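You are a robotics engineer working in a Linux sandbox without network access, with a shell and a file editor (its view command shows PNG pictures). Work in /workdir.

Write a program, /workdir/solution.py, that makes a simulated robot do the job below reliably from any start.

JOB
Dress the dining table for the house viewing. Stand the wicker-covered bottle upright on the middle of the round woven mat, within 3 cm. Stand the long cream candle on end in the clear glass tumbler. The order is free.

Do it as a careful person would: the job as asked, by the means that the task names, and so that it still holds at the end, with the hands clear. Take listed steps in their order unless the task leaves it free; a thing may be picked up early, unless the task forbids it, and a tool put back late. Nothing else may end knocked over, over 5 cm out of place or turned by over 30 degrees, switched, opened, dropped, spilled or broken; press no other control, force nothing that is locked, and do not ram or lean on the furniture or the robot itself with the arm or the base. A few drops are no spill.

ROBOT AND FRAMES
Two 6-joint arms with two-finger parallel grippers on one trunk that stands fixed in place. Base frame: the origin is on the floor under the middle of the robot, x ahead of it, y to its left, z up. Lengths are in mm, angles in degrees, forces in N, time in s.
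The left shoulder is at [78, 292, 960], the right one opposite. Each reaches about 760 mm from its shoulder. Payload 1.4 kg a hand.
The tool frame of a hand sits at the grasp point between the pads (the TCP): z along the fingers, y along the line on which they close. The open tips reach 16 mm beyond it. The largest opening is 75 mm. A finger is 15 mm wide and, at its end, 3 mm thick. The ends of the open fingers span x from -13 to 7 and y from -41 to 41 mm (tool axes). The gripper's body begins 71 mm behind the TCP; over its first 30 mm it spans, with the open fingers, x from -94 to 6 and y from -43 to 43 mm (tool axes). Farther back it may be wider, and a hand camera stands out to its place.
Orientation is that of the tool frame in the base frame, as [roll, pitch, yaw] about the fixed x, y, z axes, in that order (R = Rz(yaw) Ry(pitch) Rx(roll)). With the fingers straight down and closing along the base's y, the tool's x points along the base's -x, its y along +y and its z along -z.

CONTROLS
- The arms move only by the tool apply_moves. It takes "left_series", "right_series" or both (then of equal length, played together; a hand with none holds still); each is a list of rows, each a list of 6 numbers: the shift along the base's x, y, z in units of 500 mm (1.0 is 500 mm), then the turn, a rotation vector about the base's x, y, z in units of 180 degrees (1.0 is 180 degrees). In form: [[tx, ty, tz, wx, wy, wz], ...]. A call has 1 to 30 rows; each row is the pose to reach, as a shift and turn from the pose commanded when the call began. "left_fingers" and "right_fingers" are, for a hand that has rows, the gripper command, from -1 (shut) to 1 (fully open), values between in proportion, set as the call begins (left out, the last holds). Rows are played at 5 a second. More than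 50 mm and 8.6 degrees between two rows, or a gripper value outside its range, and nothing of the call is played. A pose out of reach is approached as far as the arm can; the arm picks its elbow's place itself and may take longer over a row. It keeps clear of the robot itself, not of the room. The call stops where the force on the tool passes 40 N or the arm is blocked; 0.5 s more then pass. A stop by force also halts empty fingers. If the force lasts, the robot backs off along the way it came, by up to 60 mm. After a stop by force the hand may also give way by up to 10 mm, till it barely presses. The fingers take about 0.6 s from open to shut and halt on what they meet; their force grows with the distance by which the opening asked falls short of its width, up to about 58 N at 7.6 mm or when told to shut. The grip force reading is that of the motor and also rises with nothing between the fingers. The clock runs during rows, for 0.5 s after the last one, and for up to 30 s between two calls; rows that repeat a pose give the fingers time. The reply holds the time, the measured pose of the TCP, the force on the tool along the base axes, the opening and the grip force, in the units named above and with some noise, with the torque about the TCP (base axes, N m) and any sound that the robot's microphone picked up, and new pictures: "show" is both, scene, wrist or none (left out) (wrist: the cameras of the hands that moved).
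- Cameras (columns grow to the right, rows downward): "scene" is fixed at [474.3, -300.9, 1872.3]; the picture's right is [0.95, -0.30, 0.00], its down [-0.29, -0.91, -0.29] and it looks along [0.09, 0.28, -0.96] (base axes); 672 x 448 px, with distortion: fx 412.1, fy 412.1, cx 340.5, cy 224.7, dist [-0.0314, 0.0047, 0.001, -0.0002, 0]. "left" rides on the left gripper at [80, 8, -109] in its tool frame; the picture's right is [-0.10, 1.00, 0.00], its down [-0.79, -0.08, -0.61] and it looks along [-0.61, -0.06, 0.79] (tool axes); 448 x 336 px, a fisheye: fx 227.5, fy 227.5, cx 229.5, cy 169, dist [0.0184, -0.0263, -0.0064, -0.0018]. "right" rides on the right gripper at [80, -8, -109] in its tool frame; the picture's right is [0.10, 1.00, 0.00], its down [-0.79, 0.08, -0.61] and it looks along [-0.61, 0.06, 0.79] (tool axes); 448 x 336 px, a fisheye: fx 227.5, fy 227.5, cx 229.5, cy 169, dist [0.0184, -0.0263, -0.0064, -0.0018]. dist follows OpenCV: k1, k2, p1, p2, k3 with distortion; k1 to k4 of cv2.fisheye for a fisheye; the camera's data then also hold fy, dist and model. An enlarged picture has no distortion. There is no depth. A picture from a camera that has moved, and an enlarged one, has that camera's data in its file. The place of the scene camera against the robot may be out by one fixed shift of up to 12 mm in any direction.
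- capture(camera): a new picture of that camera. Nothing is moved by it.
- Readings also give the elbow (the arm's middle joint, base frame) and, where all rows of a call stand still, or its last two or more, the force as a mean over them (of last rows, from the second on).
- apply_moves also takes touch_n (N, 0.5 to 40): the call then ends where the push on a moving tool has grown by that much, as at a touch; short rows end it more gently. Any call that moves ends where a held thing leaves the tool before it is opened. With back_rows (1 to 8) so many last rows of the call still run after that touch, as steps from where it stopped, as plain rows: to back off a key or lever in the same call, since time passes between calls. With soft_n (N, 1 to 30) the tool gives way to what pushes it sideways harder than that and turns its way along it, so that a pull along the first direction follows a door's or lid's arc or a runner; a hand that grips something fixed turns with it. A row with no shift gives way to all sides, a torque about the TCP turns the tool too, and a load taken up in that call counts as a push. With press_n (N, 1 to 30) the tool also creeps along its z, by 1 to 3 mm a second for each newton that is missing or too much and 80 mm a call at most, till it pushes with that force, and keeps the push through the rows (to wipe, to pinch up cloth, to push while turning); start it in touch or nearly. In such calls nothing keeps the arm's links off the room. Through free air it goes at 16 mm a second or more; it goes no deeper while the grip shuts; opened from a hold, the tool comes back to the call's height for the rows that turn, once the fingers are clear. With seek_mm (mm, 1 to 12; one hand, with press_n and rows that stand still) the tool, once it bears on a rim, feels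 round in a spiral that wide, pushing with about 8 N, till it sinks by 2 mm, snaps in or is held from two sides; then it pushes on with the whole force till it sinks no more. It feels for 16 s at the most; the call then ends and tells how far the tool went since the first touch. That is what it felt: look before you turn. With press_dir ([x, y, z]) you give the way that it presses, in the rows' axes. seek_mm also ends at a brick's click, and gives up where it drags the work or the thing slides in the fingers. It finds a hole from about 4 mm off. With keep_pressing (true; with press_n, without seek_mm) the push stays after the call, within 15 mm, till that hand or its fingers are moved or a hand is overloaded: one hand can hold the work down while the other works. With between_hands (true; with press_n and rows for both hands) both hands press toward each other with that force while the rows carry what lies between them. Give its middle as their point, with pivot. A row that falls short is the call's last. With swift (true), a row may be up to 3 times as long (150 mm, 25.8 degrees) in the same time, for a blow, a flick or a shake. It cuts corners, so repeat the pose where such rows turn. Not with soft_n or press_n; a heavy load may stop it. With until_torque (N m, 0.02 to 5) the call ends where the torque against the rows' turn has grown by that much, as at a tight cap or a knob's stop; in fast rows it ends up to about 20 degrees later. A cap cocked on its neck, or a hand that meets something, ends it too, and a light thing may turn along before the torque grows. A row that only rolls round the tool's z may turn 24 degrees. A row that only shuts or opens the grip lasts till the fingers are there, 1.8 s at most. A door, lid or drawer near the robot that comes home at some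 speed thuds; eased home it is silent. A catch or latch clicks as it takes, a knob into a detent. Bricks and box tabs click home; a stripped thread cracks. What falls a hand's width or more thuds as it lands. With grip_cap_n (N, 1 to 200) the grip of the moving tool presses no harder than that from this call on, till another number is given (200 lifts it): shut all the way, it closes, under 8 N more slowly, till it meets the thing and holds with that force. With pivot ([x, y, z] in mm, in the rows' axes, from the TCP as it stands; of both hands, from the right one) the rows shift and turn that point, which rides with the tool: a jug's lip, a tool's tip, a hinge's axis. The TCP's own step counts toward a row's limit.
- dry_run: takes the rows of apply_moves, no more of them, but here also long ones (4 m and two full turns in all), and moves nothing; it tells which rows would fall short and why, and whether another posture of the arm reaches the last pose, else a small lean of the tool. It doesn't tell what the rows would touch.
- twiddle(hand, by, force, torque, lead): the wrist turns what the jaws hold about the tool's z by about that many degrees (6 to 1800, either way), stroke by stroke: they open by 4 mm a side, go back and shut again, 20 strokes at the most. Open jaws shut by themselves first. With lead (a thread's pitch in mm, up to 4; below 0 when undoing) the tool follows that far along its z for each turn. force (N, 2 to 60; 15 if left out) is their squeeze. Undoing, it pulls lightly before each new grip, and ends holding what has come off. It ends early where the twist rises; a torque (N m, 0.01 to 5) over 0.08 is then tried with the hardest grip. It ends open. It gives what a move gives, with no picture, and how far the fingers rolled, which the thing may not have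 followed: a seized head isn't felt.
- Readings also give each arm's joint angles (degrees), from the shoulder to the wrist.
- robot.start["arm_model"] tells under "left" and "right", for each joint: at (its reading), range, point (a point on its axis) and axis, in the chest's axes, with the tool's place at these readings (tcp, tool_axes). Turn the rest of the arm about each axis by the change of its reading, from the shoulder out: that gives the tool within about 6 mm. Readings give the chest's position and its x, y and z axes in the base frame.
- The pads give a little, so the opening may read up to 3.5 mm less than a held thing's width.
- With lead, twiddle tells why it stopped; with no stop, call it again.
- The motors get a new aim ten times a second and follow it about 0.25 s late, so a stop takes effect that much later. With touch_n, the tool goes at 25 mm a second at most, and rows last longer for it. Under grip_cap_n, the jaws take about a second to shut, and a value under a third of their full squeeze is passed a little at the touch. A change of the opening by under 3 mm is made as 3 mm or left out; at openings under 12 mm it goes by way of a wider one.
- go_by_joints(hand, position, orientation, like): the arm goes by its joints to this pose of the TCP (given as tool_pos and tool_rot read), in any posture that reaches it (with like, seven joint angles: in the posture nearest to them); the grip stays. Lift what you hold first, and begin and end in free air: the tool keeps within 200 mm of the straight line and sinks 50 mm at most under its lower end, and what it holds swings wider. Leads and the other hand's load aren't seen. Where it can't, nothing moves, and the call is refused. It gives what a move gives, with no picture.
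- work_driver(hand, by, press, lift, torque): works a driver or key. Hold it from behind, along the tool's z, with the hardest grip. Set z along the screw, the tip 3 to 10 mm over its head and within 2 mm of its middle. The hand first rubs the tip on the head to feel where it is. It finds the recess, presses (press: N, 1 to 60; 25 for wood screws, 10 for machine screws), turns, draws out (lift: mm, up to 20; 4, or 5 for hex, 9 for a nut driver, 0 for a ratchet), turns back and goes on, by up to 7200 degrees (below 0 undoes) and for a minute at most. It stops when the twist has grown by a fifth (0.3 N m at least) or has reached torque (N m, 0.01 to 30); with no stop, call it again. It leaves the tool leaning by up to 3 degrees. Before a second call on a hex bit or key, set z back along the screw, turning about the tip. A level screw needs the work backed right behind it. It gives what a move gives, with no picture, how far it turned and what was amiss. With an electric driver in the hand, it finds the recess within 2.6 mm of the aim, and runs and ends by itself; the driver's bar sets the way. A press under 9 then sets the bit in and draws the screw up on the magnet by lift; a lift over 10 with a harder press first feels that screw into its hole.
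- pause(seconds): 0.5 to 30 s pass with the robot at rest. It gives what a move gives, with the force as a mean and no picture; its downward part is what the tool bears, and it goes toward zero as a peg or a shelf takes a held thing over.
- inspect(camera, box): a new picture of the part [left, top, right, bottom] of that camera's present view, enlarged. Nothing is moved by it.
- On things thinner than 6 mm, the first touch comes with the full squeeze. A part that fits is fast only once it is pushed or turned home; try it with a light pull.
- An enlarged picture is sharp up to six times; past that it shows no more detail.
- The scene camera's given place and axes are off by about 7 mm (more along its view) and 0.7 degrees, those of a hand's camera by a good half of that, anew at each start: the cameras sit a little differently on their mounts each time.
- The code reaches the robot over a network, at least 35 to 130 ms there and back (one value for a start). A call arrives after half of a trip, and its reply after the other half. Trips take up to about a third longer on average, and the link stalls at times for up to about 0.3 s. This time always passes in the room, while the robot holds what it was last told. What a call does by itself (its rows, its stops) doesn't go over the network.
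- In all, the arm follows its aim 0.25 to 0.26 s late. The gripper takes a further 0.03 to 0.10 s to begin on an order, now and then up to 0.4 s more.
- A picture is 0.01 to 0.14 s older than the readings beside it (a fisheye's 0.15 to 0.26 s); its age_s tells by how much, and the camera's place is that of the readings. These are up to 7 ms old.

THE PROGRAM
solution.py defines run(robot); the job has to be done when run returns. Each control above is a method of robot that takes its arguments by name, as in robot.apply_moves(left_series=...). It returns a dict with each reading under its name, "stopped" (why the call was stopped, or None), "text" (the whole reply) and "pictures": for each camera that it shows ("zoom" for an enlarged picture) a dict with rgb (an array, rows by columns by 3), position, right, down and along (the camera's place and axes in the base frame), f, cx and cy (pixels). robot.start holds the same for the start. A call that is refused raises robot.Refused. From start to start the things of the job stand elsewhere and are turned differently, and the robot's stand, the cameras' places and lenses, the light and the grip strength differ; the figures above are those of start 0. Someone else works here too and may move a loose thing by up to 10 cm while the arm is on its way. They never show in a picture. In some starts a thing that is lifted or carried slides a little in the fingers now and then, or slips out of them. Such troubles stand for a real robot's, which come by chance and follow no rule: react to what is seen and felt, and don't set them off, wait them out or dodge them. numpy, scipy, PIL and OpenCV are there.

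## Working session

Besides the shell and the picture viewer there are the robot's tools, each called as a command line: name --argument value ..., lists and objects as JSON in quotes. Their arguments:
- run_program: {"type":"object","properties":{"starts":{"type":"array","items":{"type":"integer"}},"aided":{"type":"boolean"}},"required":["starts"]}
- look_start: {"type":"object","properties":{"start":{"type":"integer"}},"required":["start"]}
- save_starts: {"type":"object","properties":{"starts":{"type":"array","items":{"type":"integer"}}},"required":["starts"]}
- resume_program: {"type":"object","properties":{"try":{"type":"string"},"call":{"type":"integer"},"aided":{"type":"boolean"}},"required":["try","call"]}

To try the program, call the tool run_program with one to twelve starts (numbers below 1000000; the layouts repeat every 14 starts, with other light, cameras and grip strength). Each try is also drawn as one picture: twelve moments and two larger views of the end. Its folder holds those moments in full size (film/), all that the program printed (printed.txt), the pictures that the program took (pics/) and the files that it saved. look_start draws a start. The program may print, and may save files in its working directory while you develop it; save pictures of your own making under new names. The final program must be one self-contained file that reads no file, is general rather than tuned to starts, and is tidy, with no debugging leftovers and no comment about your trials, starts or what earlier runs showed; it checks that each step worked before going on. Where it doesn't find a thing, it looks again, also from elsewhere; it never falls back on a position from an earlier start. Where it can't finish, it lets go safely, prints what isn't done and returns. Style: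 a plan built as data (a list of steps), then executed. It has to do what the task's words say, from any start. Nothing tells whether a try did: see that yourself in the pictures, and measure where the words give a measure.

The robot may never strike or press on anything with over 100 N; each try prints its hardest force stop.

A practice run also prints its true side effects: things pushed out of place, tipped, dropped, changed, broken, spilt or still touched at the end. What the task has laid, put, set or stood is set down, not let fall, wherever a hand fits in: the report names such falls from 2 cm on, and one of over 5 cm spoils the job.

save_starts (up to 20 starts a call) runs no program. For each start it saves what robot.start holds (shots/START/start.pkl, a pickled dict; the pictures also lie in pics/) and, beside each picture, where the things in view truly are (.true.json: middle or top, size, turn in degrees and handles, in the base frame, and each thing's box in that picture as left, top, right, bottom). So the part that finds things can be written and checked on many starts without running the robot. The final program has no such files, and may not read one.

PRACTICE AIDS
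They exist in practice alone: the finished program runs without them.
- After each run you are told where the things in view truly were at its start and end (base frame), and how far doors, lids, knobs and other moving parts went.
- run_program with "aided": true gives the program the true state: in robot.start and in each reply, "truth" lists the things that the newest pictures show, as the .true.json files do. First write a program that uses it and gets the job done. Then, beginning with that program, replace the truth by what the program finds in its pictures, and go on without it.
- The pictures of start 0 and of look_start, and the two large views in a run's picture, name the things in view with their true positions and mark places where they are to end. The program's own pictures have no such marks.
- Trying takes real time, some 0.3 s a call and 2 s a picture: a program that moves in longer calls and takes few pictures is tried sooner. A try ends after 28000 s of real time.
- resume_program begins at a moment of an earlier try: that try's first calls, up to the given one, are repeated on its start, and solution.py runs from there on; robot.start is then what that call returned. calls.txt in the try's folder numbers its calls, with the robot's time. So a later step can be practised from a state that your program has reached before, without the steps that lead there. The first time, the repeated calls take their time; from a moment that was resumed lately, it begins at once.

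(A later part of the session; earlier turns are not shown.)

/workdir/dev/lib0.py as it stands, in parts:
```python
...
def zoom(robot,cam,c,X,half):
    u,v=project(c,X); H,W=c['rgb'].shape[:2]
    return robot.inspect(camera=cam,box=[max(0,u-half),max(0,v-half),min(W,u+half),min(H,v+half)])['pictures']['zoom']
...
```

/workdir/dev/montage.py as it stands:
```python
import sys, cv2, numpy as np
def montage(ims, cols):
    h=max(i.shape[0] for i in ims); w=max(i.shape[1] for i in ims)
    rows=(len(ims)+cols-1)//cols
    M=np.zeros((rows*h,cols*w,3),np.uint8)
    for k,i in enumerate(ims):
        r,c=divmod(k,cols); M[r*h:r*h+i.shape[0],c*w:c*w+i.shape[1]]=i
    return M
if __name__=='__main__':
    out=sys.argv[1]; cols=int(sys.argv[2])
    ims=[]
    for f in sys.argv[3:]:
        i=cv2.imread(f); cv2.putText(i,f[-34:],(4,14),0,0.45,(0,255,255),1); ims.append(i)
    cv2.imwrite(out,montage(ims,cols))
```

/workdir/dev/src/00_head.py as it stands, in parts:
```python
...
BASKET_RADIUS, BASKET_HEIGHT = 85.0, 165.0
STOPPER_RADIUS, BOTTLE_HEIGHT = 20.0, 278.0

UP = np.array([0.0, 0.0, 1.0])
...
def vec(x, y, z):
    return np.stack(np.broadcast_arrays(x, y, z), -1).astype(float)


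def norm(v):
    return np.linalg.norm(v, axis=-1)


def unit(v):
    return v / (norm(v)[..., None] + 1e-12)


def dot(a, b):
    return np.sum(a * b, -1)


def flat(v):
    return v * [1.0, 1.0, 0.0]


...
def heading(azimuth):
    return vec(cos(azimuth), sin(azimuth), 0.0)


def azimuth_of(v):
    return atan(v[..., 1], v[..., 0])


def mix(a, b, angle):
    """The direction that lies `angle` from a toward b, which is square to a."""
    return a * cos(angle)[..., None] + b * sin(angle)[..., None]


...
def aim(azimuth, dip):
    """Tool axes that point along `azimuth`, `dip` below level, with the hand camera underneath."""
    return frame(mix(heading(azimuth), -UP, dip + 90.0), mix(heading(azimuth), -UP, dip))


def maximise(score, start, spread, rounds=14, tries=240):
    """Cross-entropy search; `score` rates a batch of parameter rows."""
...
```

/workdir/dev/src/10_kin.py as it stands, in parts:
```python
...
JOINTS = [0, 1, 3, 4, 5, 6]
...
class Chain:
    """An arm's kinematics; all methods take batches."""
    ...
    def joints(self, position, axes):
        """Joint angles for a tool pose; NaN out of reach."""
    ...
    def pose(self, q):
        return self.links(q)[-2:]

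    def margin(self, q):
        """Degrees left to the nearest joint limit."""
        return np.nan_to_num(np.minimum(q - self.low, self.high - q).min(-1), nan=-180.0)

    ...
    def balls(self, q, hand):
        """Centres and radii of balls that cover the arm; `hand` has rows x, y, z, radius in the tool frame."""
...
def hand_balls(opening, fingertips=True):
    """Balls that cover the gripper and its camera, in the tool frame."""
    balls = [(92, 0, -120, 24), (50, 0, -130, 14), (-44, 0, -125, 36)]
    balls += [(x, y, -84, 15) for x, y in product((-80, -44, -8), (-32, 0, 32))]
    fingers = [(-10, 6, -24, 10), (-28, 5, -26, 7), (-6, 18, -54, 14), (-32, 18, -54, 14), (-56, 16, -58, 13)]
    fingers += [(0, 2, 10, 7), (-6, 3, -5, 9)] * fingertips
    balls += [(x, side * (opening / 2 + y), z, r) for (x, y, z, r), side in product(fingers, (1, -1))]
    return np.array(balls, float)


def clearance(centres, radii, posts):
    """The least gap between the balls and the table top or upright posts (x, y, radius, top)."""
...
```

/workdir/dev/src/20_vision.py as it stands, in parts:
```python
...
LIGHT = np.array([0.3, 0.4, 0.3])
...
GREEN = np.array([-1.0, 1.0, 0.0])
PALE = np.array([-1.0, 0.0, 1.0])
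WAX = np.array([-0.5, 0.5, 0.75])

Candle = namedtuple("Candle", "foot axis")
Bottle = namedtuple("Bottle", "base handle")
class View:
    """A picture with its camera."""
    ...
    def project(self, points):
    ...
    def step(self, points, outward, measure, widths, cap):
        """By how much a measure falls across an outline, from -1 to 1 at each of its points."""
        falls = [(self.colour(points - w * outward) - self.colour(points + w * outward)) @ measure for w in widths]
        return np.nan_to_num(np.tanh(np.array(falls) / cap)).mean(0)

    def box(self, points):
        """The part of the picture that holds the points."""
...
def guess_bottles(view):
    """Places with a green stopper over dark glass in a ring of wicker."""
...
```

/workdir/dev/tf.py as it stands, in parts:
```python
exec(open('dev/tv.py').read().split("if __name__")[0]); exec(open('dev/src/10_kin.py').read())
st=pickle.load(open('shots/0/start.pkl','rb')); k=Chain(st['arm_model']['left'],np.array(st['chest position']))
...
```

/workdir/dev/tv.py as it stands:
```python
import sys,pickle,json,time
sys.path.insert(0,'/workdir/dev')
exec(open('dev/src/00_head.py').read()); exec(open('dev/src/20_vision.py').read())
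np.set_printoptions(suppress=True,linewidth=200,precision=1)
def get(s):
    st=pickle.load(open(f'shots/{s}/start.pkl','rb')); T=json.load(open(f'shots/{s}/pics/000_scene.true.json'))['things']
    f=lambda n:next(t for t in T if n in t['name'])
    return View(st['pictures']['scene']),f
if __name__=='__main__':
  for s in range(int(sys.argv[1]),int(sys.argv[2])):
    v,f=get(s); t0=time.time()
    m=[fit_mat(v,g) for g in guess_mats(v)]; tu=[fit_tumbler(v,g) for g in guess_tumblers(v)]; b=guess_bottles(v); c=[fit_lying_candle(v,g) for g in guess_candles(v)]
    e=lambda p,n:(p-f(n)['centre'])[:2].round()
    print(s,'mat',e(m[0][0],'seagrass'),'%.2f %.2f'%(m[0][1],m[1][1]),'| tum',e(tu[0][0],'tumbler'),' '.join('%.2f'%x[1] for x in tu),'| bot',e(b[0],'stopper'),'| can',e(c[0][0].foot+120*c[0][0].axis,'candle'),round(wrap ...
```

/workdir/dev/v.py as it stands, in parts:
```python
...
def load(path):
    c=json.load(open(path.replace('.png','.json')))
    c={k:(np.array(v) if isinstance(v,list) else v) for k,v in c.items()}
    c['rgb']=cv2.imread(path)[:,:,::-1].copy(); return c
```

```bash
cd /workdir; python3 - <<'E'
import re
p='dev/src/10_kin.py'; s=open(p).read()
s=s.replace("""    fingers = [(-10, 6, -24, 10), (-28, 5, -26, 7), (-6, 18, -54, 14), (-32, 18, -54, 14), (-56, 16, -58, 13)]
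    fingers += [(0, 2, 10, 7), (-6, 3, -5, 9)] * fingertips
""","""    fingers = [(-4, 6, -26, 11), (-29, 6, -26, 11), (-6, 18, -54, 14), (-30, 18, -54, 14), (-54, 16, -56, 14)]
    fingers += [(0, 2, 10, 7), (-8, 3, -4, 12)] * fingertips
""")
s+='''
def route(chain, start, goal, hand, posts):
    """Joint angles from start to goal by way of two stations that keep the arm clear of the posts."""
    t = np.linspace(0.0, 1.0, 9)[1:, None]

    def stations(rows):
        vias = start + (goal - start) * [[1 / 3], [2 / 3]] + rows.reshape(-1, 2, 6)
        return np.concatenate([np.tile(start, (len(rows), 1, 1)), vias, np.tile(goal, (len(rows), 1, 1))], 1)

    def score(rows):
        stops = stations(rows)
        q = (stops[:, :-1, None] + np.diff(stops, axis=1)[:, :, None] * t).reshape(len(rows), -1, 6)
        centres, radii = chain.balls(q, hand)
        moves = norm(np.diff(centres, axis=1)).mean(-1)
        crowding = np.square(np.maximum(60.0 - clearance(centres, radii, posts), 0.0) / 15.0)
        strain = np.maximum(10.0 - chain.margin(q), 0.0) + np.maximum(40.0 - q[..., 2], 0.0)
        inward = np.maximum(70.0 - dot(centres[..., 8, :] - chain.base, heading(chain.sign * q[..., 0])), 0.0)
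        cost = (moves * (1.0 + crowding[:, 1:])).sum(-1) + 10 * (crowding + strain + inward).sum(-1)
        return -cost - norm(np.diff(stops, axis=1)).sum(-1)

    return stations(maximise(score, np.zeros(12), np.full(12, 14.0), 12, 128)[0][None])[0]

'''
open(p,'w').write(s)
E
cat > dev/src/30_arm.py <<'E'

# ---------------------------------------------------------------- moving

class Trouble(Exception):
    """A step did not work out."""


def angle_between(a, b):
    return np.degrees(Rotation.from_matrix(a @ np.swapaxes(b, -1, -2)).magnitude())


class Arm:
    """One arm; it keeps track of its commanded pose, from which the robot counts all rows."""

    def __init__(self, job, side):
        self.job, self.side = job, side
        self.chain = Chain(job.readings["arm_model"][side], np.array(job.readings["chest position"]))
        self.commanded = self.position, self.axes

    def read(self, name):
        return np.array(self.job.readings[f"{self.side}_{name}"], float)

    @property
    def position(self):
        return self.read("tool_pos")

    @property
    def axes(self):
        return Rotation.from_euler("xyz", self.read("tool_rot"), degrees=True).as_matrix()

    @property
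    def q(self):
        return self.read("joint angles")[JOINTS]

    @property
    def opening(self):
        return float(self.read("opening"))

    def play(self, poses, opening=None):
        """Go through the poses, one a row."""
        positions, axes = (np.array(part) for part in zip(*poses))
        if len(poses) > 1 and self.chain.margin(self.chain.joints(positions, axes))[-1] < 0:
            raise Trouble(f"a pose is out of the {self.side} arm's reach")
        for first in range(0, len(poses), 30):
            part = slice(first, first + 30)
            turns = Rotation.from_matrix(axes[part] @ self.commanded[1].T).as_rotvec() / np.pi
            orders = {f"{self.side}_series": np.hstack([(positions[part] - self.commanded[0]) / 500, turns]).tolist()}
            if opening is not None:
                orders[f"{self.side}_fingers"] = float(np.clip(opening / 37.5 - 1.0, -1.0, 1.0))
            self.job.readings = self.job.robot.apply_moves(**orders)
            self.commanded = positions[part][-1], axes[part][-1]
            if self.job.readings["stopped"] or norm(self.position - self.commanded[0]) > 45:
                self.commanded = self.position, self.axes
                raise Trouble(self.job.readings["stopped"] or f"the {self.side} arm fell short")

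    def line(self, position, axes=None, pace=20.0, opening=None):
        """Go straight, by `pace` mm a row."""
        start, start_axes = self.commanded
        spin = Rotation.from_matrix((start_axes if axes is None else axes) @ start_axes.T).as_rotvec()
        rows = int(max(norm(position - start) / pace, np.degrees(norm(spin)) / min(6.0, pace / 2))) + 1
        self.play([(start + (position - start) * t, Rotation.from_rotvec(spin * t).as_matrix() @ start_axes)
                   for t in np.minimum(np.arange(1, rows + 2) / rows, 1.0)], opening)

    def shift(self, by, pace=20.0, opening=None):
        self.line(self.commanded[0] + by, pace=pace, opening=opening)

    def reach(self, position, axes, pace=10.0, within=2.0, rounds=3):
        """Bring the measured pose to the given one, making up for what the joints lag."""
        for _ in range(rounds):
            if norm(position - self.position) < within and angle_between(axes, self.axes) < within / 2:
                return
            self.line(self.commanded[0] + position - self.position, axes @ self.axes.T @ self.commanded[1], pace)

    def fingers(self, opening, rows=5):
        self.play([self.commanded] * rows, opening)

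    def travel(self, goal, posts, load=(), opening=None, pace=35.0):
        """Go to joint angles through free air; `load` holds balls that cover a held thing."""
        if self.chain.margin(goal) < 0:
            raise Trouble(f"a pose is out of the {self.side} arm's reach")
        if norm(self.position - self.commanded[0]) > 14 or angle_between(self.axes, self.commanded[1]) > 4:
            self.commanded = self.position, self.axes
        hand = np.vstack([hand_balls(max(self.opening, opening or 0.0)), np.reshape(load, (-1, 4))])
        stops = route(self.chain, self.chain.joints(*self.commanded), goal, hand, posts)
        path = np.concatenate([np.linspace(a, b, 200) for a, b in zip(stops, stops[1:])])
        positions, axes = self.chain.pose(path)
        effort = np.maximum(norm(np.diff(positions, axis=0)) / pace, angle_between(axes[1:], axes[:-1]) / 6.5).cumsum()
        rows = np.searchsorted(effort, np.linspace(0.0, effort[-1], int(effort[-1]) + 2)[1:-1])
        self.play([(positions[i + 1], axes[i + 1]) for i in [*rows, -2, -2]], opening)

E
cat > dev/e9.py <<'E'
PARKED = np.array([0.0, -45.0, 112.0, 68.0, 90.0, 0.0])
def truth(r,name):
    for t in r['truth']:
        if name in t['name']: return t
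class Job: pass
def run(robot):
    np.set_printoptions(suppress=True,linewidth=200,precision=1)
    job=Job(); job.robot=robot; job.readings=robot.start
    L,R=Arm(job,'left'),Arm(job,'right')
    v=View(robot.start['pictures']['scene'])
    b=guess_bottles(v)[0]
    posts=[(b[0],b[1],90,935),(b[0],b[1],72,975),(b[0],b[1],30,1032)]
    L.travel(PARKED,posts); R.travel(PARKED,posts)
    r=robot.capture(camera='scene'); v=View(r['pictures']['scene']); b=guess_bottles(v)[0]
    tb=truth(r,'demi'); print('bottle',b,tb)
    robot.inspect(camera='scene',box=v.box(b+vec(0,0,np.array([0,280.]))[:,None]+115*heading(np.arange(0,360,30.))[None]).__class__(v.box((b+vec(0,0,np.array([100,280.]))[:,None]+100*heading(np.arange(0,360,30.))[None]).reshape(-1,3))) if 0 else v.box((b+vec(0,0,np.array([100,280.]))[:,None]+100*heading(np.arange(0,360,30.))[None]).reshape(-1,3)))
    b=np.array(tb['centre']); n=vec(b[0],b[1],983)
    az=azimuth_of(b-R.chain.base); A=aim(az,10.)
    for back in (170,140,110,90):
        q=R.chain.joints(n-back*A[:,2],A)
        if R.chain.margin(q)>8: break
    print('back',back,q)
    R.travel(q,posts); r=robot.capture(camera='right')
    for back in (90,50):
        b=np.array(truth(r,'demi')['centre']); n=vec(b[0],b[1],983)
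        R.reach(n-back*A[:,2],A); r=robot.capture(camera='right'); print(R.position,truth(r,'demi'))
    h=View(r['pictures']['right'])
    robot.inspect(camera='right',box=h.box(n+np.array([[0,60,60],[0,-60,-40.]])))
    R.reach(n-110*A[:,2],A)
    R.travel(PARKED,posts)
E
cat dev/src/00_head.py dev/src/10_kin.py dev/src/20_vision.py dev/src/30_arm.py dev/e9.py > solution.py; python3 -c "import solution"
```

```text
(no output)
```

run_program --starts '[1,31,9,10,0,62,11,83]' --aided true

```text
start 1: the program ran to its end; ended at 20 s after 17 calls; force stops 0; side effects: none; picture: runs/019_start1/film.png
truly, at the start (base frame, mm): wicker demijohn middle [412.0, -342.0, 883.0], turned -93.0 degrees; round seagrass mat middle [541.0, 8.0, 759.0], turned -91.0 degrees; dinner candle middle [567.0, 296.0, 761.0], turned -11.0 degrees; tumbler middle [516.0, 511.0, 796.0], turned -173.0 degrees; green stopper middle [413.0, -342.0, 1014.0], turned -93.0 degrees; woven place mat middle [549.0, 26.0, 752.0], its own corners [[409.0, -202.0, 753.0], [690.0, -183.0, 753.0], [691.0, 246.0, 753.0], [382.0, 218.0, 753.0]], 93% lying open
truly, at the end (base frame, mm): wicker demijohn middle [412.0, -342.0, 883.0], turned -93.0 degrees; round seagrass mat middle [541.0, 8.0, 759.0], turned -91.0 degrees; dinner candle middle [567.0, 296.0, 761.0], turned -11.0 degrees; tumbler middle [516.0, 511.0, 796.0], turned -173.0 degrees; green stopper middle [413.0, -342.0, 1014.0], turned -93.0 degrees
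bottle [ 424. -348.  750.] {'name': 'wicker demijohn', 'centre': [412.0, -342.0, 883.0], 'size': [170.0, 172.0, 266.0], 'yaw': -93.0, 'tilt': 0, 'foot_top_z': [750.0, 1016.0]}
back 110 [ -6.8 -72.  165.4   6.6  90.   -0. ]
[ 325.2 -331.6  998.9] {'name': 'wicker demijohn', 'centre': [412.0, -342.0, 883.0], 'size': [170.0, 172.0, 266.0], 'yaw': -93.0, 'tilt': 0, 'foot_top_z': [750.0, 1016.0]}
[ 363.7 -336.1  992.5] {'name': 'wicker demijohn', 'centre': [412.0, -342.0, 883.0], 'size': [170.0, 172.0, 266.0], 'yaw': -93.0, 'tilt': 0, 'foot_top_z': [750.0, 1016.0]}

start 31: the program crashed; ended at 8 s after 6 calls; force stops 0; side effects: none; picture: runs/019_start31/film.png
truly, at the start (base frame, mm): wicker demijohn middle [451.0, -340.0, 883.0], turned 44.0 degrees; round seagrass mat middle [541.0, 8.0, 759.0], turned -91.0 degrees; dinner candle middle [565.0, 324.0, 761.0], turned 14.0 degrees; tumbler middle [496.0, 496.0, 796.0], turned 169.0 degrees; green stopper middle [450.0, -339.0, 1014.0], turned 44.0 degrees; padded stool middle [115.0, -575.0, 331.0], turned -98.0 degrees; woven place mat middle [549.0, 26.0, 752.0], its own corners [[409.0, -202.0, 753.0], [690.0, -183.0, 753.0], [691.0, 246.0, 753.0], [382.0, 218.0, 753.0]], 93% lying open
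truly, at the end (base frame, mm): wicker demijohn middle [451.0, -340.0, 883.0], turned 44.0 degrees; round seagrass mat middle [541.0, 8.0, 759.0], turned -91.0 degrees; dinner candle middle [565.0, 324.0, 761.0], turned 14.0 degrees; tumbler middle [496.0, 496.0, 796.0], turned 169.0 degrees; green stopper middle [450.0, -339.0, 1014.0], turned 44.0 degrees
bottle [ 466. -348.  750.] {'name': 'wicker demijohn', 'centre': [451.0, -340.0, 883.0], 'size': [170.0, 172.0, 266.0], 'yaw': 44.0, 'tilt': 0, 'foot_top_z': [750.0, 1016.0]}
back 170 [ -5.8 -79.4 162.5  16.9  90.    0. ]
Traceback (most recent call last):
  File "solution.py", line 548, in run
    R.reach(n-back*A[:,2],A); r=robot.capture(camera='right'); print(R.position,truth(r,'demi'))
    ~~~~~~~^^^^^^^^^^^^^^^^^
  File "solution.py", line 504, in reach
    self.line(self.commanded[0] + position - self.position, axes @ self.axes.T @ self.commanded[1], pace)
    ~~~~~~~~~^^^^^^^^^^^^^^^^^^^^^^^^^^^^^^^^^^^^^^^^^^^^^^^^^^^^^^^^^^^^^^^^^^^^^^^^^^^^^^^^^^^^^^^^^^^^
  File "solution.py", line 493, in line
    self.play([(start + (position - start) * t, Rotation.from_rotvec(spin * t).as_matrix() @ start_axes)
    ~~~~~~~~~^^^^^^^^^^^^^^^^^^^^^^^^^^^^^^^^^^^^^^^^^^^^^^^^^^^^^^^^^^^^^^^^^^^^^^^^^^^^^^^^^^^^^^^^^^^
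  File "solution.py", line 475, in play
    raise Trouble(f"a pose is out of the {self.side} arm's reach")
<run_path>.Trouble: a pose is out of the right arm's reach

start 9: the program crashed; ended at 9 s after 6 calls; force stops 0; side effects: none; picture: runs/019_start9/film.png
truly, at the start (base frame, mm): wicker demijohn middle [447.0, -392.0, 883.0], turned 152.0 degrees; round seagrass mat middle [541.0, -42.0, 759.0], turned -91.0 degrees; dinner candle middle [493.0, 290.0, 761.0], turned -176.0 degrees; tumbler middle [535.0, 403.0, 796.0], turned -79.0 degrees; green stopper middle [446.0, -393.0, 1014.0], turned 152.0 degrees; padded stool middle [115.0, -625.0, 331.0], turned -98.0 degrees; woven place mat middle [548.0, -24.0, 752.0], its own corners [[408.0, -252.0, 753.0], [689.0, -232.0, 753.0], [689.0, 198.0, 753.0], [382.0, 169.0, 753.0]], 94% lying open
truly, at the end (base frame, mm): wicker demijohn middle [447.0, -392.0, 883.0], turned 152.0 degrees; round seagrass mat middle [541.0, -42.0, 759.0], turned -91.0 degrees; dinner candle middle [493.0, 290.0, 761.0], turned -176.0 degrees; tumbler middle [535.0, 403.0, 796.0], turned -79.0 degrees; green stopper middle [446.0, -393.0, 1014.0], turned 152.0 degrees
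bottle [ 427. -399.  750.] {'name': 'wicker demijohn', 'centre': [447.0, -392.0, 883.0], 'size': [170.0, 172.0, 266.0], 'yaw': 152.0, 'tilt': 0, 'foot_top_z': [750.0, 1016.0]}
back 170 [-13.4 -77.5 162.7  14.8  89.9  -0. ]
Traceback (most recent call last):
  File "solution.py", line 548, in run
    R.reach(n-back*A[:,2],A); r=robot.capture(camera='right'); print(R.position,truth(r,'demi'))
    ~~~~~~~^^^^^^^^^^^^^^^^^
  File "solution.py", line 504, in reach
    self.line(self.commanded[0] + position - self.position, axes @ self.axes.T @ self.commanded[1], pace)
    ~~~~~~~~~^^^^^^^^^^^^^^^^^^^^^^^^^^^^^^^^^^^^^^^^^^^^^^^^^^^^^^^^^^^^^^^^^^^^^^^^^^^^^^^^^^^^^^^^^^^^
  File "solution.py", line 493, in line
    self.play([(start + (position - start) * t, Rotation.from_rotvec(spin * t).as_matrix() @ start_axes)
    ~~~~~~~~~^^^^^^^^^^^^^^^^^^^^^^^^^^^^^^^^^^^^^^^^^^^^^^^^^^^^^^^^^^^^^^^^^^^^^^^^^^^^^^^^^^^^^^^^^^^
  File "solution.py", line 475, in play
    raise Trouble(f"a pose is out of the {self.side} arm's reach")
<run_path>.Trouble: a pose is out of the right arm's reach

start 10: the program ran to its end; ended at 25 s after 19 calls; force stops 0; side effects: none; picture: runs/019_start10/film.png
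truly, at the start (base frame, mm): wicker demijohn middle [488.0, -390.0, 883.0], turned -163.0 degrees; round seagrass mat middle [503.0, -47.0, 759.0], turned 88.0 degrees; dinner candle middle [575.0, 237.0, 761.0], turned 6.0 degrees; tumbler middle [460.0, 372.0, 796.0], turned -10.0 degrees; green stopper middle [488.0, -391.0, 1014.0], turned -163.0 degrees; padded stool middle [165.0, -625.0, 331.0], turned -98.0 degrees
truly, at the end (base frame, mm): wicker demijohn middle [488.0, -390.0, 883.0], turned -163.0 degrees; round seagrass mat middle [503.0, -47.0, 759.0], turned 88.0 degrees; dinner candle middle [575.0, 237.0, 761.0], turned 6.0 degrees; tumbler middle [460.0, 372.0, 796.0], turned -10.0 degrees; green stopper middle [488.0, -391.0, 1014.0], turned -163.0 degrees
bottle [ 478. -390.  750.] {'name': 'wicker demijohn', 'centre': [488.0, -390.0, 883.0], 'size': [170.0, 172.0, 266.0], 'yaw': -163.0, 'tilt': 0, 'foot_top_z': [750.0, 1016.0]}
back 170 [-11.9 -61.1 162.6  -1.5  90.   -0. ]
[ 402.5 -371.8 1000.3] {'name': 'wicker demijohn', 'centre': [488.0, -390.0, 883.0], 'size': [170.0, 172.0, 266.0], 'yaw': -163.0, 'tilt': 0, 'foot_top_z': [750.0, 1016.0]}
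[ 441.2 -380.6  995. ] {'name': 'wicker demijohn', 'centre': [488.0, -390.0, 883.0], 'size': [170.0, 172.0, 266.0], 'yaw': -163.0, 'tilt': 0, 'foot_top_z': [750.0, 1016.0]}

start 0: the program ran to its end; ended at 23 s after 17 calls; force stops 0; side effects: none; picture: runs/019_start0/film.png
truly, at the start (base frame, mm): wicker demijohn middle [649.0, -340.0, 883.0], turned -90.0 degrees; round seagrass mat middle [607.0, -44.0, 759.0], turned -90.0 degrees; dinner candle middle [643.0, 356.0, 761.0], turned 73.0 degrees; tumbler middle [515.0, 302.0, 796.0], turned 102.0 degrees; green stopper middle [650.0, -340.0, 1014.0], turned -90.0 degrees
truly, at the end (base frame, mm): wicker demijohn middle [649.0, -340.0, 883.0], turned -90.0 degrees; round seagrass mat middle [607.0, -44.0, 759.0], turned -90.0 degrees; dinner candle middle [643.0, 356.0, 761.0], turned 73.0 degrees; tumbler middle [515.0, 302.0, 796.0], turned 102.0 degrees; green stopper middle [650.0, -340.0, 1014.0], turned -90.0 degrees
bottle [ 640. -327.  750.] {'name': 'wicker demijohn', 'centre': [649.0, -340.0, 883.0], 'size': [170.0, 172.0, 266.0], 'yaw': -90.0, 'tilt': 0, 'foot_top_z': [750.0, 1016.0]}
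back 170 [ -3.9 -10.2 142.9 -32.8  90.    0. ]
[ 561.1 -333.9  999.5] {'name': 'wicker demijohn', 'centre': [649.0, -340.0, 883.0], 'size': [170.0, 172.0, 266.0], 'yaw': -90.0, 'tilt': 0, 'foot_top_z': [750.0, 1016.0]}
[ 600.  -336.9  989.9] {'name': 'wicker demijohn', 'centre': [649.0, -340.0, 883.0], 'size': [170.0, 172.0, 266.0], 'yaw': -90.0, 'tilt': 0, 'foot_top_z': [750.0, 1016.0]}

start 62: the program ran to its end; ended at 19 s after 15 calls; force stops 0; side effects: none; picture: runs/019_start62/film.png
truly, at the start (base frame, mm): wicker demijohn middle [499.0, -340.0, 883.0], turned -90.0 degrees; round seagrass mat middle [491.0, -42.0, 759.0], turned -91.0 degrees; dinner candle middle [342.0, 303.0, 761.0], turned -131.0 degrees; tumbler middle [496.0, 371.0, 796.0], turned 25.0 degrees; green stopper middle [500.0, -340.0, 1014.0], turned -90.0 degrees; woven place mat middle [498.0, -25.0, 752.0], its own corners [[359.0, -253.0, 753.0], [636.0, -234.0, 753.0], [640.0, 196.0, 753.0], [332.0, 169.0, 753.0]], 94% lying open
truly, at the end (base frame, mm): wicker demijohn middle [499.0, -340.0, 883.0], turned -90.0 degrees; round seagrass mat middle [491.0, -42.0, 759.0], turned -91.0 degrees; dinner candle middle [342.0, 303.0, 761.0], turned -131.0 degrees; tumbler middle [496.0, 371.0, 796.0], turned 25.0 degrees; green stopper middle [500.0, -340.0, 1014.0], turned -90.0 degrees
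bottle [ 496. -336.  750.] {'name': 'wicker demijohn', 'centre': [499.0, -340.0, 883.0], 'size': [170.0, 172.0, 266.0], 'yaw': -90.0, 'tilt': 0, 'foot_top_z': [750.0, 1016.0]}
back 170 [ -5.2 -59.7 162.5  -2.8  90.   -0. ]
[ 411.5 -331.7  999.3] {'name': 'wicker demijohn', 'centre': [499.0, -340.0, 883.0], 'size': [170.0, 172.0, 266.0], 'yaw': -90.0, 'tilt': 0, 'foot_top_z': [750.0, 1016.0]}
[ 448.4 -336.   992.7] {'name': 'wicker demijohn', 'centre': [499.0, -340.0, 883.0], 'size': [170.0, 172.0, 266.0], 'yaw': -90.0, 'tilt': 0, 'foot_top_z': [750.0, 1016.0]}

start 11: the program ran to its end; ended at 23 s after 16 calls; force stops 0; side effects: none; picture: runs/019_start11/film.png
truly, at the start (base frame, mm): wicker demijohn middle [599.0, -340.0, 883.0], turned -90.0 degrees; round seagrass mat middle [591.0, -42.0, 759.0], turned -91.0 degrees; dinner candle middle [474.0, 343.0, 761.0], turned -1.0 degrees; tumbler middle [504.0, 460.0, 796.0], turned -6.0 degrees; green stopper middle [600.0, -340.0, 1014.0], turned -90.0 degrees; padded stool middle [165.0, -625.0, 331.0], turned -98.0 degrees
truly, at the end (base frame, mm): wicker demijohn middle [599.0, -340.0, 883.0], turned -90.0 degrees; round seagrass mat middle [591.0, -42.0, 759.0], turned -91.0 degrees; dinner candle middle [474.0, 343.0, 761.0], turned -1.0 degrees; tumbler middle [504.0, 460.0, 796.0], turned -6.0 degrees; green stopper middle [600.0, -340.0, 1014.0], turned -90.0 degrees
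bottle [ 601. -354.  750.] {'name': 'wicker demijohn', 'centre': [599.0, -340.0, 883.0], 'size': [170.0, 172.0, 266.0], 'yaw': -90.0, 'tilt': 0, 'foot_top_z': [750.0, 1016.0]}
back 170 [ -4.2 -23.6 151.8 -28.2  90.    0. ]
[ 511.9 -333.9  999. ] {'name': 'wicker demijohn', 'centre': [599.0, -340.0, 883.0], 'size': [170.0, 172.0, 266.0], 'yaw': -90.0, 'tilt': 0, 'foot_top_z': [750.0, 1016.0]}
[ 550.5 -336.7  993.3] {'name': 'wicker demijohn', 'centre': [599.0, -340.0, 883.0], 'size': [170.0, 172.0, 266.0], 'yaw': -90.0, 'tilt': 0, 'foot_top_z': [750.0, 1016.0]}

start 83: the program crashed; ended at 8 s after 6 calls; force stops 0; side effects: none; picture: runs/019_start83/film.png
truly, at the start (base frame, mm): wicker demijohn middle [452.0, -325.0, 883.0], turned -63.0 degrees; round seagrass mat middle [460.0, 70.0, 759.0], turned 179.0 degrees; dinner candle middle [386.0, 319.0, 761.0], turned -25.0 degrees; tumbler middle [505.0, 493.0, 796.0], turned -79.0 degrees; green stopper middle [453.0, -325.0, 1014.0], turned -63.0 degrees; woven place mat middle [547.0, 26.0, 752.0], its own corners [[402.0, -203.0, 753.0], [701.0, -183.0, 753.0], [694.0, 242.0, 753.0], [376.0, 228.0, 753.0]], 100% lying open
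truly, at the end (base frame, mm): wicker demijohn middle [452.0, -325.0, 883.0], turned -63.0 degrees; round seagrass mat middle [460.0, 70.0, 759.0], turned 179.0 degrees; dinner candle middle [386.0, 319.0, 761.0], turned -25.0 degrees; tumbler middle [505.0, 493.0, 796.0], turned -79.0 degrees; green stopper middle [453.0, -325.0, 1014.0], turned -63.0 degrees
bottle [ 454. -324.  750.] {'name': 'wicker demijohn', 'centre': [452.0, -325.0, 883.0], 'size': [170.0, 172.0, 266.0], 'yaw': -63.0, 'tilt': 0, 'foot_top_z': [750.0, 1016.0]}
back 170 [ -3.7 -79.4 162.5  16.9  90.   -0. ]
Traceback (most recent call last):
  File "solution.py", line 548, in run
    R.reach(n-back*A[:,2],A); r=robot.capture(camera='right'); print(R.position,truth(r,'demi'))
    ~~~~~~~^^^^^^^^^^^^^^^^^
  File "solution.py", line 504, in reach
    self.line(self.commanded[0] + position - self.position, axes @ self.axes.T @ self.commanded[1], pace)
    ~~~~~~~~~^^^^^^^^^^^^^^^^^^^^^^^^^^^^^^^^^^^^^^^^^^^^^^^^^^^^^^^^^^^^^^^^^^^^^^^^^^^^^^^^^^^^^^^^^^^^
  File "solution.py", line 493, in line
    self.play([(start + (position - start) * t, Rotation.from_rotvec(spin * t).as_matrix() @ start_axes)
    ~~~~~~~~~^^^^^^^^^^^^^^^^^^^^^^^^^^^^^^^^^^^^^^^^^^^^^^^^^^^^^^^^^^^^^^^^^^^^^^^^^^^^^^^^^^^^^^^^^^^
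  File "solution.py", line 475, in play
    raise Trouble(f"a pose is out of the {self.side} arm's reach")
<run_path>.Trouble: a pose is out of the right arm's reach
```

```bash
cd /workdir; cat runs/019_start31/calls.txt | cut -c1-400; ls runs/019_start31 runs/019_start1/pics; python3 - <<'E'
import json,glob
for f in sorted(glob.glob('runs/019_start31/pics/*right.json')): print(f,json.load(open(f))['position'],json.load(open(f))['along'])
E
python3 dev/montage.py dev/m1.png 4 $(for s in 1 10 0 62 11; do ls runs/019_start$s/pics/*right.png | tail -3; ls runs/019_start$s/pics/*zoom.png | tail -1; done)
```

```text
1 3.2 s apply_moves
2 6.1 s apply_moves
3 6.2 s capture
4 6.4 s inspect
5 8.2 s apply_moves
6 8.4 s capture
runs/019_start1/pics:
000_left.json
000_left.png
000_right.json
000_right.png
000_scene.json
000_scene.png
004_scene.json
004_scene.png
005_zoom.json
005_zoom.png
007_right.json
007_right.png
009_right.json
009_right.png
014_right.json
014_right.png
015_zoom.json
015_zoom.png

runs/019_start31:
calls.txt
film
film.png
pics
printed.txt
solution.py
runs/019_start31/pics/000_right.json [215.4, -426.8, 994.6] [0.6108, 0.0638, -0.7893]
runs/019_start31/pics/007_right.json [141.6, -320.0, 1001.6] [0.9673, 0.0032, 0.2539]
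```

View /workdir/dev/m1.png

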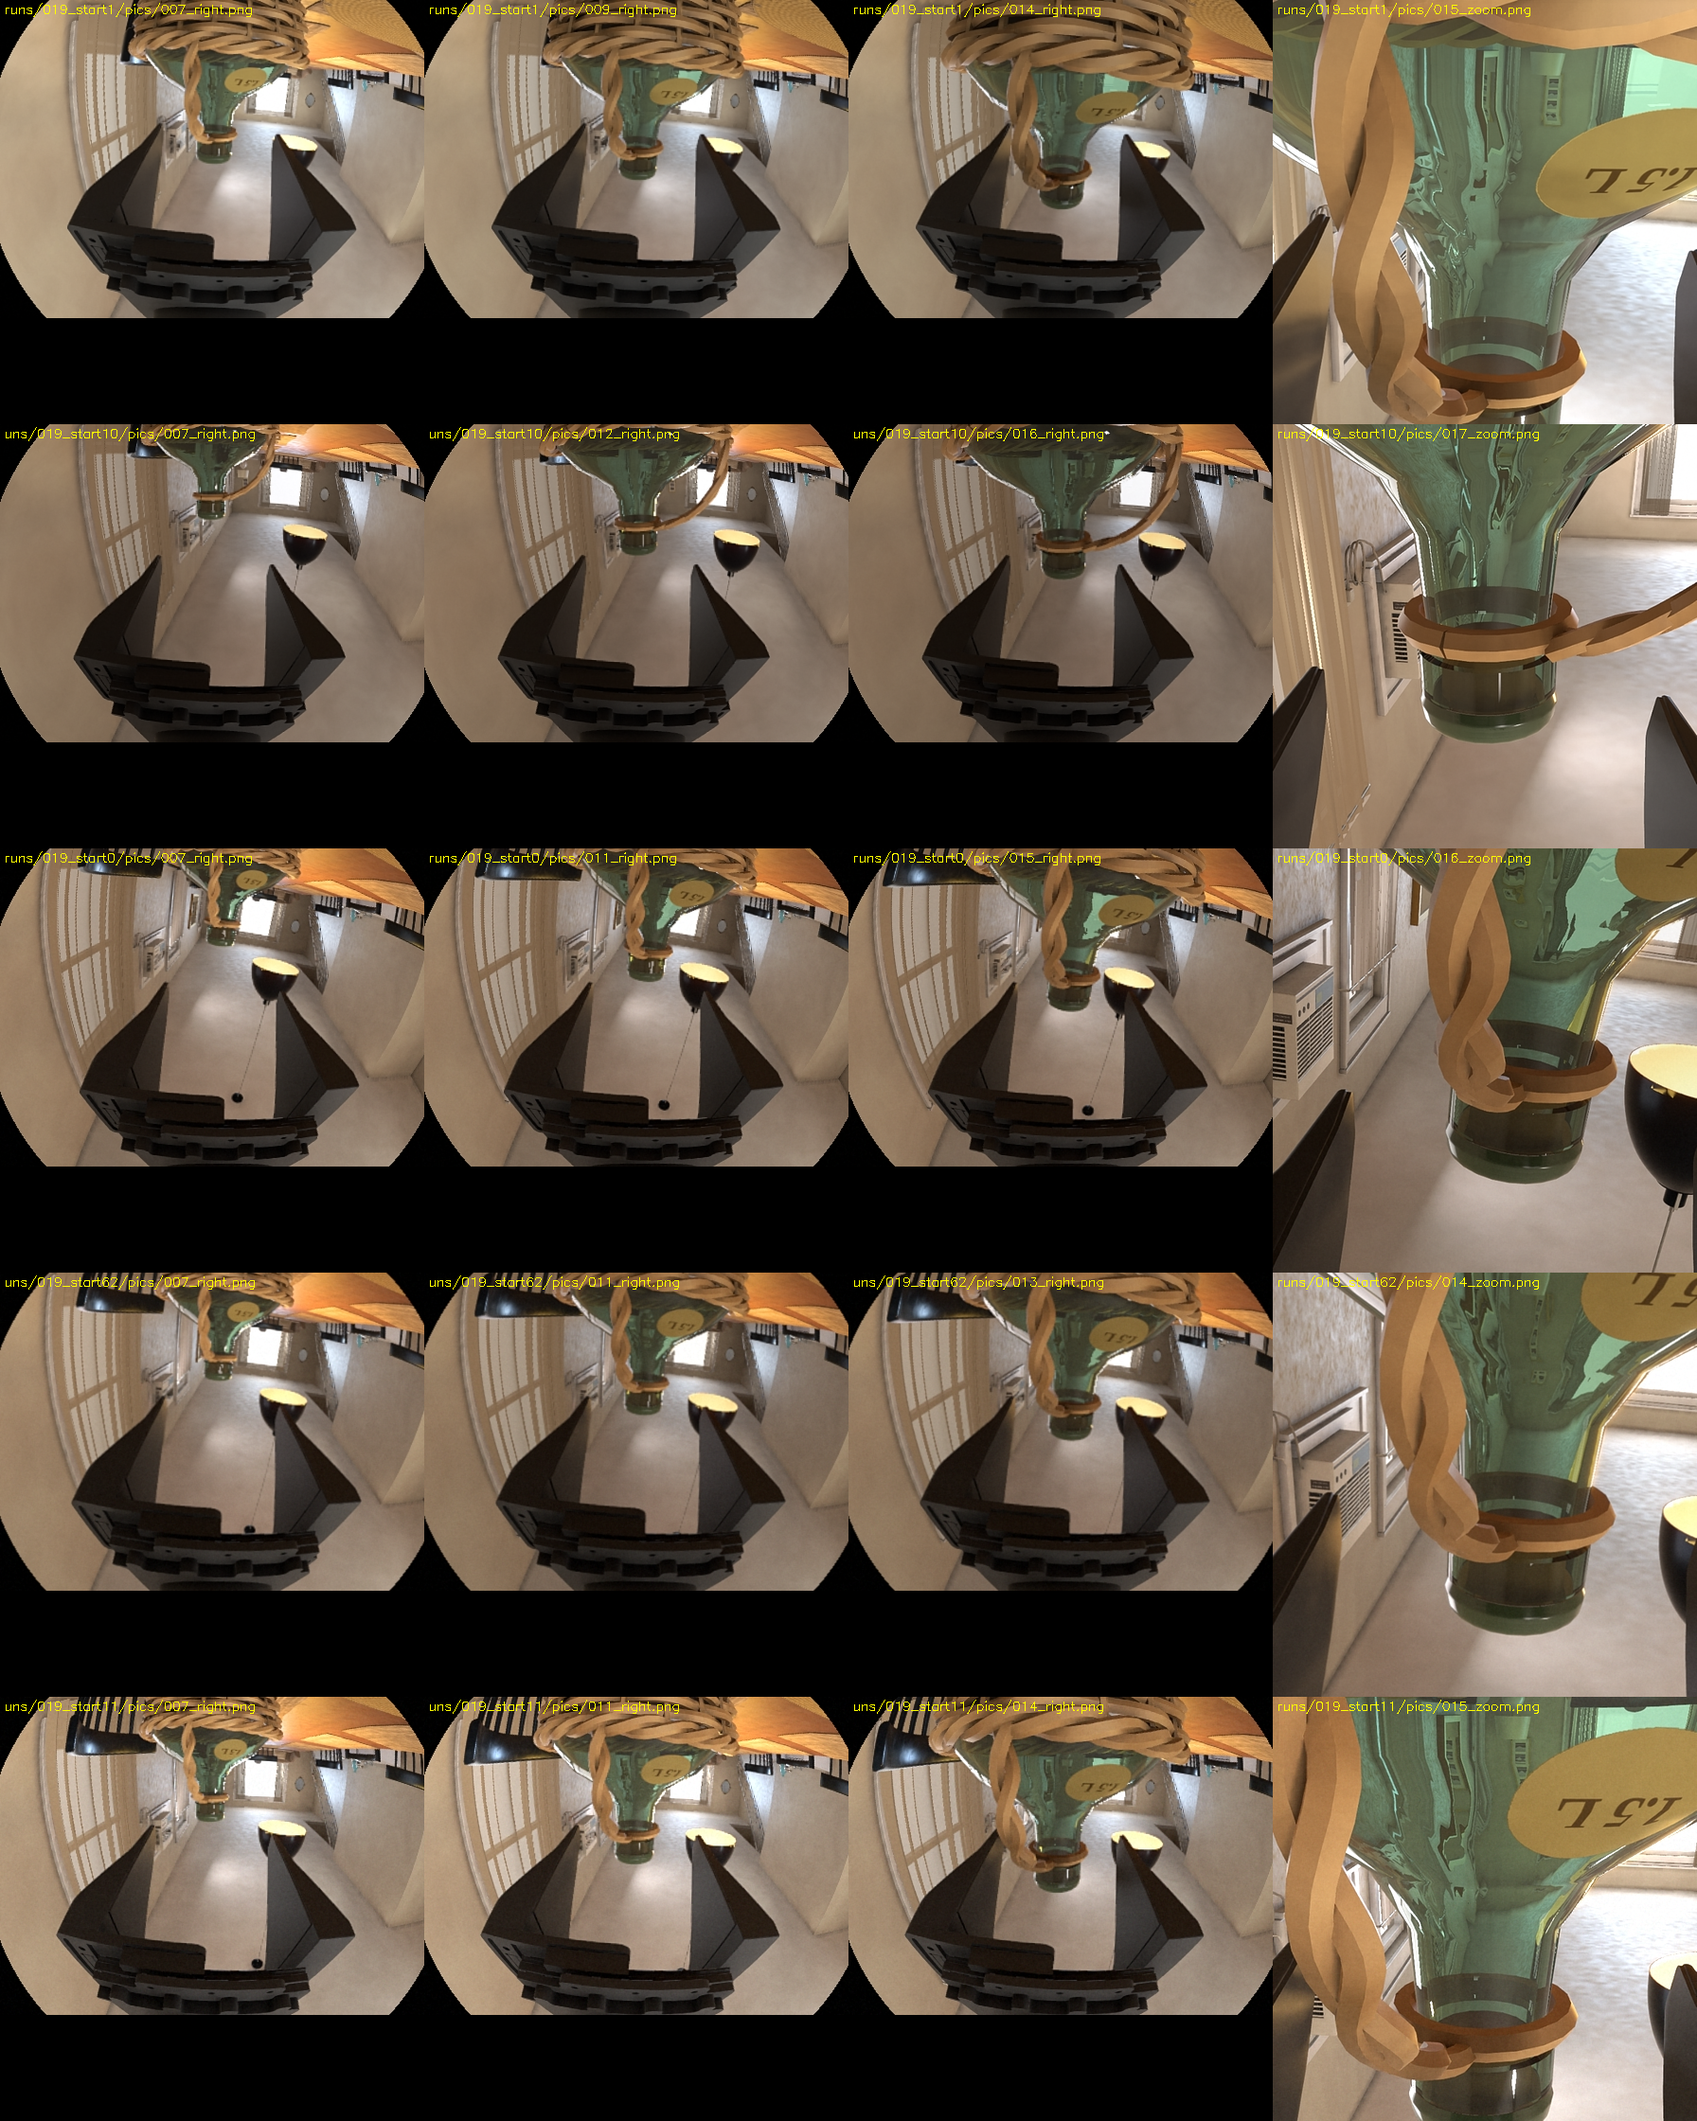

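```bash
cd /workdir; cat >> dev/src/20_vision.py <<'E'


def neck_outline(view, neck, up):
    """Points round the bottle's neck, shoulder and stopper as a camera below them sees these."""
    neck, up = neck[:, None], up[:, None]
    heights = np.concatenate([np.linspace(-38.0, 2.0, 14), np.linspace(20.0, 42.0, 10)])
    profile = np.transpose(NECK_PROFILE)
    radius = np.interp(heights, *profile)
    slope = (np.interp(heights + 2, *profile) - np.interp(heights - 2, *profile)) / 4
    middle = neck + heights[:, None] * up
    rise = dot(view.position - middle, up)
    toward = view.position - middle - rise[..., None] * up
    graze = np.degrees(np.arccos(np.clip((radius + slope * rise) / norm(toward), -1, 1)))
    toward = unit(toward)
    points, outward = [], []
    for sign in (1, -1):
        radial = mix(toward, np.cross(up, toward), sign * graze)
        points.append(middle + radius[:, None] * radial)
        outward.append(unit(radial - slope[:, None] * up))
    arc = np.linspace(-65.0, 65.0, 16)
    radial = mix(toward[:, -1:], np.cross(up, toward[:, -1:]), arc)
    points.append(neck + NECK_PROFILE[-1][0] * up + NECK_PROFILE[-1][1] * radial)
    outward.append(unit(up + 0.5 * radial))
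    return np.concatenate(points, 1), np.concatenate(outward, 1)


def fit_neck(view, guess):
    """The point on the bottle's axis where its neck is gripped, as a hand camera sees it."""
    ahead = unit(flat(guess - view.position))
    axes = np.array([ahead, np.cross(UP, ahead), UP])

    def score(rows, widths=(1.0, 2.5)):
        outline = neck_outline(view, guess + rows[:, :3] @ axes, unit(UP + np.radians(rows[:, 3:]) @ axes[:2]))
        return view.step(*outline, GLASS, widths, 0.4).mean(-1) - 0.0004 * np.square(rows[:, 3:]).sum(-1)

    grid = np.array(list(product(range(-60, 61, 20), range(-120, 121, 6), range(-48, 49, 6), [0], [0])), float)
    row, quality = maximise(score, grid[np.argmax(score(grid, (3.0, 7.0)))], [14, 3, 5, 2, 3], 18, 200)
    return guess + row[:3] @ axes, quality, row
E
python3 - <<'E'
p='/workdir/dev/src/00_head.py'; s=open(p).read()
s=s.replace("STOPPER_RADIUS, BOTTLE_HEIGHT = 20.0, 278.0\n","""STOPPER_RADIUS, BOTTLE_HEIGHT, NECK_HEIGHT = 20.0, 278.0, 232.0
NECK_PROFILE = ((-45, 58.0), (-32, 39.0), (-20, 24.0), (-12, 20.3), (0, 19.3), (32, 19.3), (35, 20.0), (42, 20.0),
                (46, 17.5))  # above the grip, radius
""")
open(p,'w').write(s)
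p='/workdir/dev/src/20_vision.py'; s=open(p).read()
s=s.replace("WAX = np.array([-0.5, 0.5, 0.75])\n","WAX = np.array([-0.5, 0.5, 0.75])\nGLASS = GREEN - 0.7 * LIGHT\n")
open(p,'w').write(s)
E
cat > dev/tn.py <<'E'
exec(open('dev/tv.py').read().split("if __name__")[0])
import glob; from v import load; from montage import montage
B={1:(412,-342),10:(488,-390),0:(649,-340),62:(499,-340),11:(599,-340),31:(451,-340),9:(447,-392),83:(452,-325)}
ims=[]
for s,b in B.items():
    fs=sorted(glob.glob(f'runs/019_start{s}/pics/*right.png'))[1:]+sorted(glob.glob(f'runs/019_start{s}/pics/*zoom.png'))[1:]
    for f in fs:
        v=View(load(f)); g=vec(*b,982); t0=time.time(); n,q,row=fit_neck(v,g)
        print(s,f[-13:],row,'%.2f'%q,'dist',round(norm(n-v.position)),'%.1fs'%(time.time()-t0))
        ahead=unit(flat(g-v.position)); up=unit(UP+np.radians(row[3])*ahead+np.radians(row[4])*np.cross(UP,ahead))
        P,_=neck_outline(v,n[None],up[None]); uv=v.project(P[0]); im=v.rgb[:,:,::-1].copy()
        if 'zoom' not in f:
            c=v.project(n)-[0,5]; M=np.array([[3,0,224-3*c[0]],[0,3,224-3*c[1]]]); im=cv2.warpAffine(im,M,(448,448),flags=cv2.INTER_CUBIC); uv=(uv-c)*3+224
        for p in uv: cv2.circle(im,(int(p[0]*16),int(p[1]*16)),20,(0,0,255),-1,cv2.LINE_AA,4)
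        if s in (1,10,11): ims.append(im)
cv2.imwrite('dev/m1.png',montage(ims,4))
E
python3 dev/tn.py
```

```text
1 007_right.png [10.4 -1.3 35.1 -5.1  4.8] 0.50 dist 252 0.5s
1 009_right.png [ 0.5  1.5 33.9 -9.1  1.2] 0.55 dist 223 0.4s
1 014_right.png [-2.5  0.8 30.7 -8.6  1.8] 0.56 dist 186 0.4s
1 /015_zoom.png [10.   0.3 12.1 -1.3  0.3] 0.38 dist 190 0.4s
10 007_right.png [  8.2 -13.3 -22.1   3.3   4.9] 0.65 dist 297 0.4s
10 012_right.png [27.1 -7.7 -7.3 -2.6  7.6] 0.58 dist 238 0.4s
10 016_right.png [20.6 -4.9 -7.6 -4.1  5.1] 0.64 dist 194 0.5s
10 /017_zoom.png [18.5 -4.4 -7.6 -3.2  5.2] 0.68 dist 192 0.3s
0 007_right.png [51.   5.2 -9.5 -0.8 -1.4] 0.45 dist 341 0.4s
0 011_right.png [ 17.4   6.2 -10.1  -0.1  -1.7] 0.58 dist 230 0.5s
0 015_right.png [19.8  4.8 -5.3 -1.9 -1. ] 0.56 dist 197 0.4s
0 /016_zoom.png [16.1  4.6 -5.4  1.2  0.7] 0.59 dist 193 0.4s
62 007_right.png [42.4  4.5  2.8 -0.4  1.9] 0.43 dist 334 0.4s
62 011_right.png [33.6  5.7  7.5 -2.6 -0.8] 0.49 dist 248 0.4s
62 013_right.png [20.2  4.8  3.5 -5.4  2.8] 0.59 dist 200 0.3s
62 /014_zoom.png [16.5  5.2  2.1 -5.3  2.1] 0.60 dist 196 0.3s
11 007_right.png [ 6.6 -6.9 23.2 -1.   6.4] 0.50 dist 299 0.3s
11 011_right.png [ 2.3 -2.9 21.8 -1.6 -0.3] 0.52 dist 221 0.4s
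11 014_right.png [-4.7 -2.4 19.2  2.1 -1.3] 0.60 dist 179 0.4s
11 /015_zoom.png [-2.3 -4.5 15.6 -2.8  3.3] 0.46 dist 180 0.3s
31 007_right.png [ -22.2 -110.5  -53.5    3.6   -1.4] 0.44 dist 317 0.4s
9 007_right.png [ 28.1  -5.2 -13.5   3.1  -1.5] 0.41 dist 356 0.4s
83 007_right.png [ 30.9   7.9 -39.    2.5   0.5] 0.45 dist 352 0.4s
```

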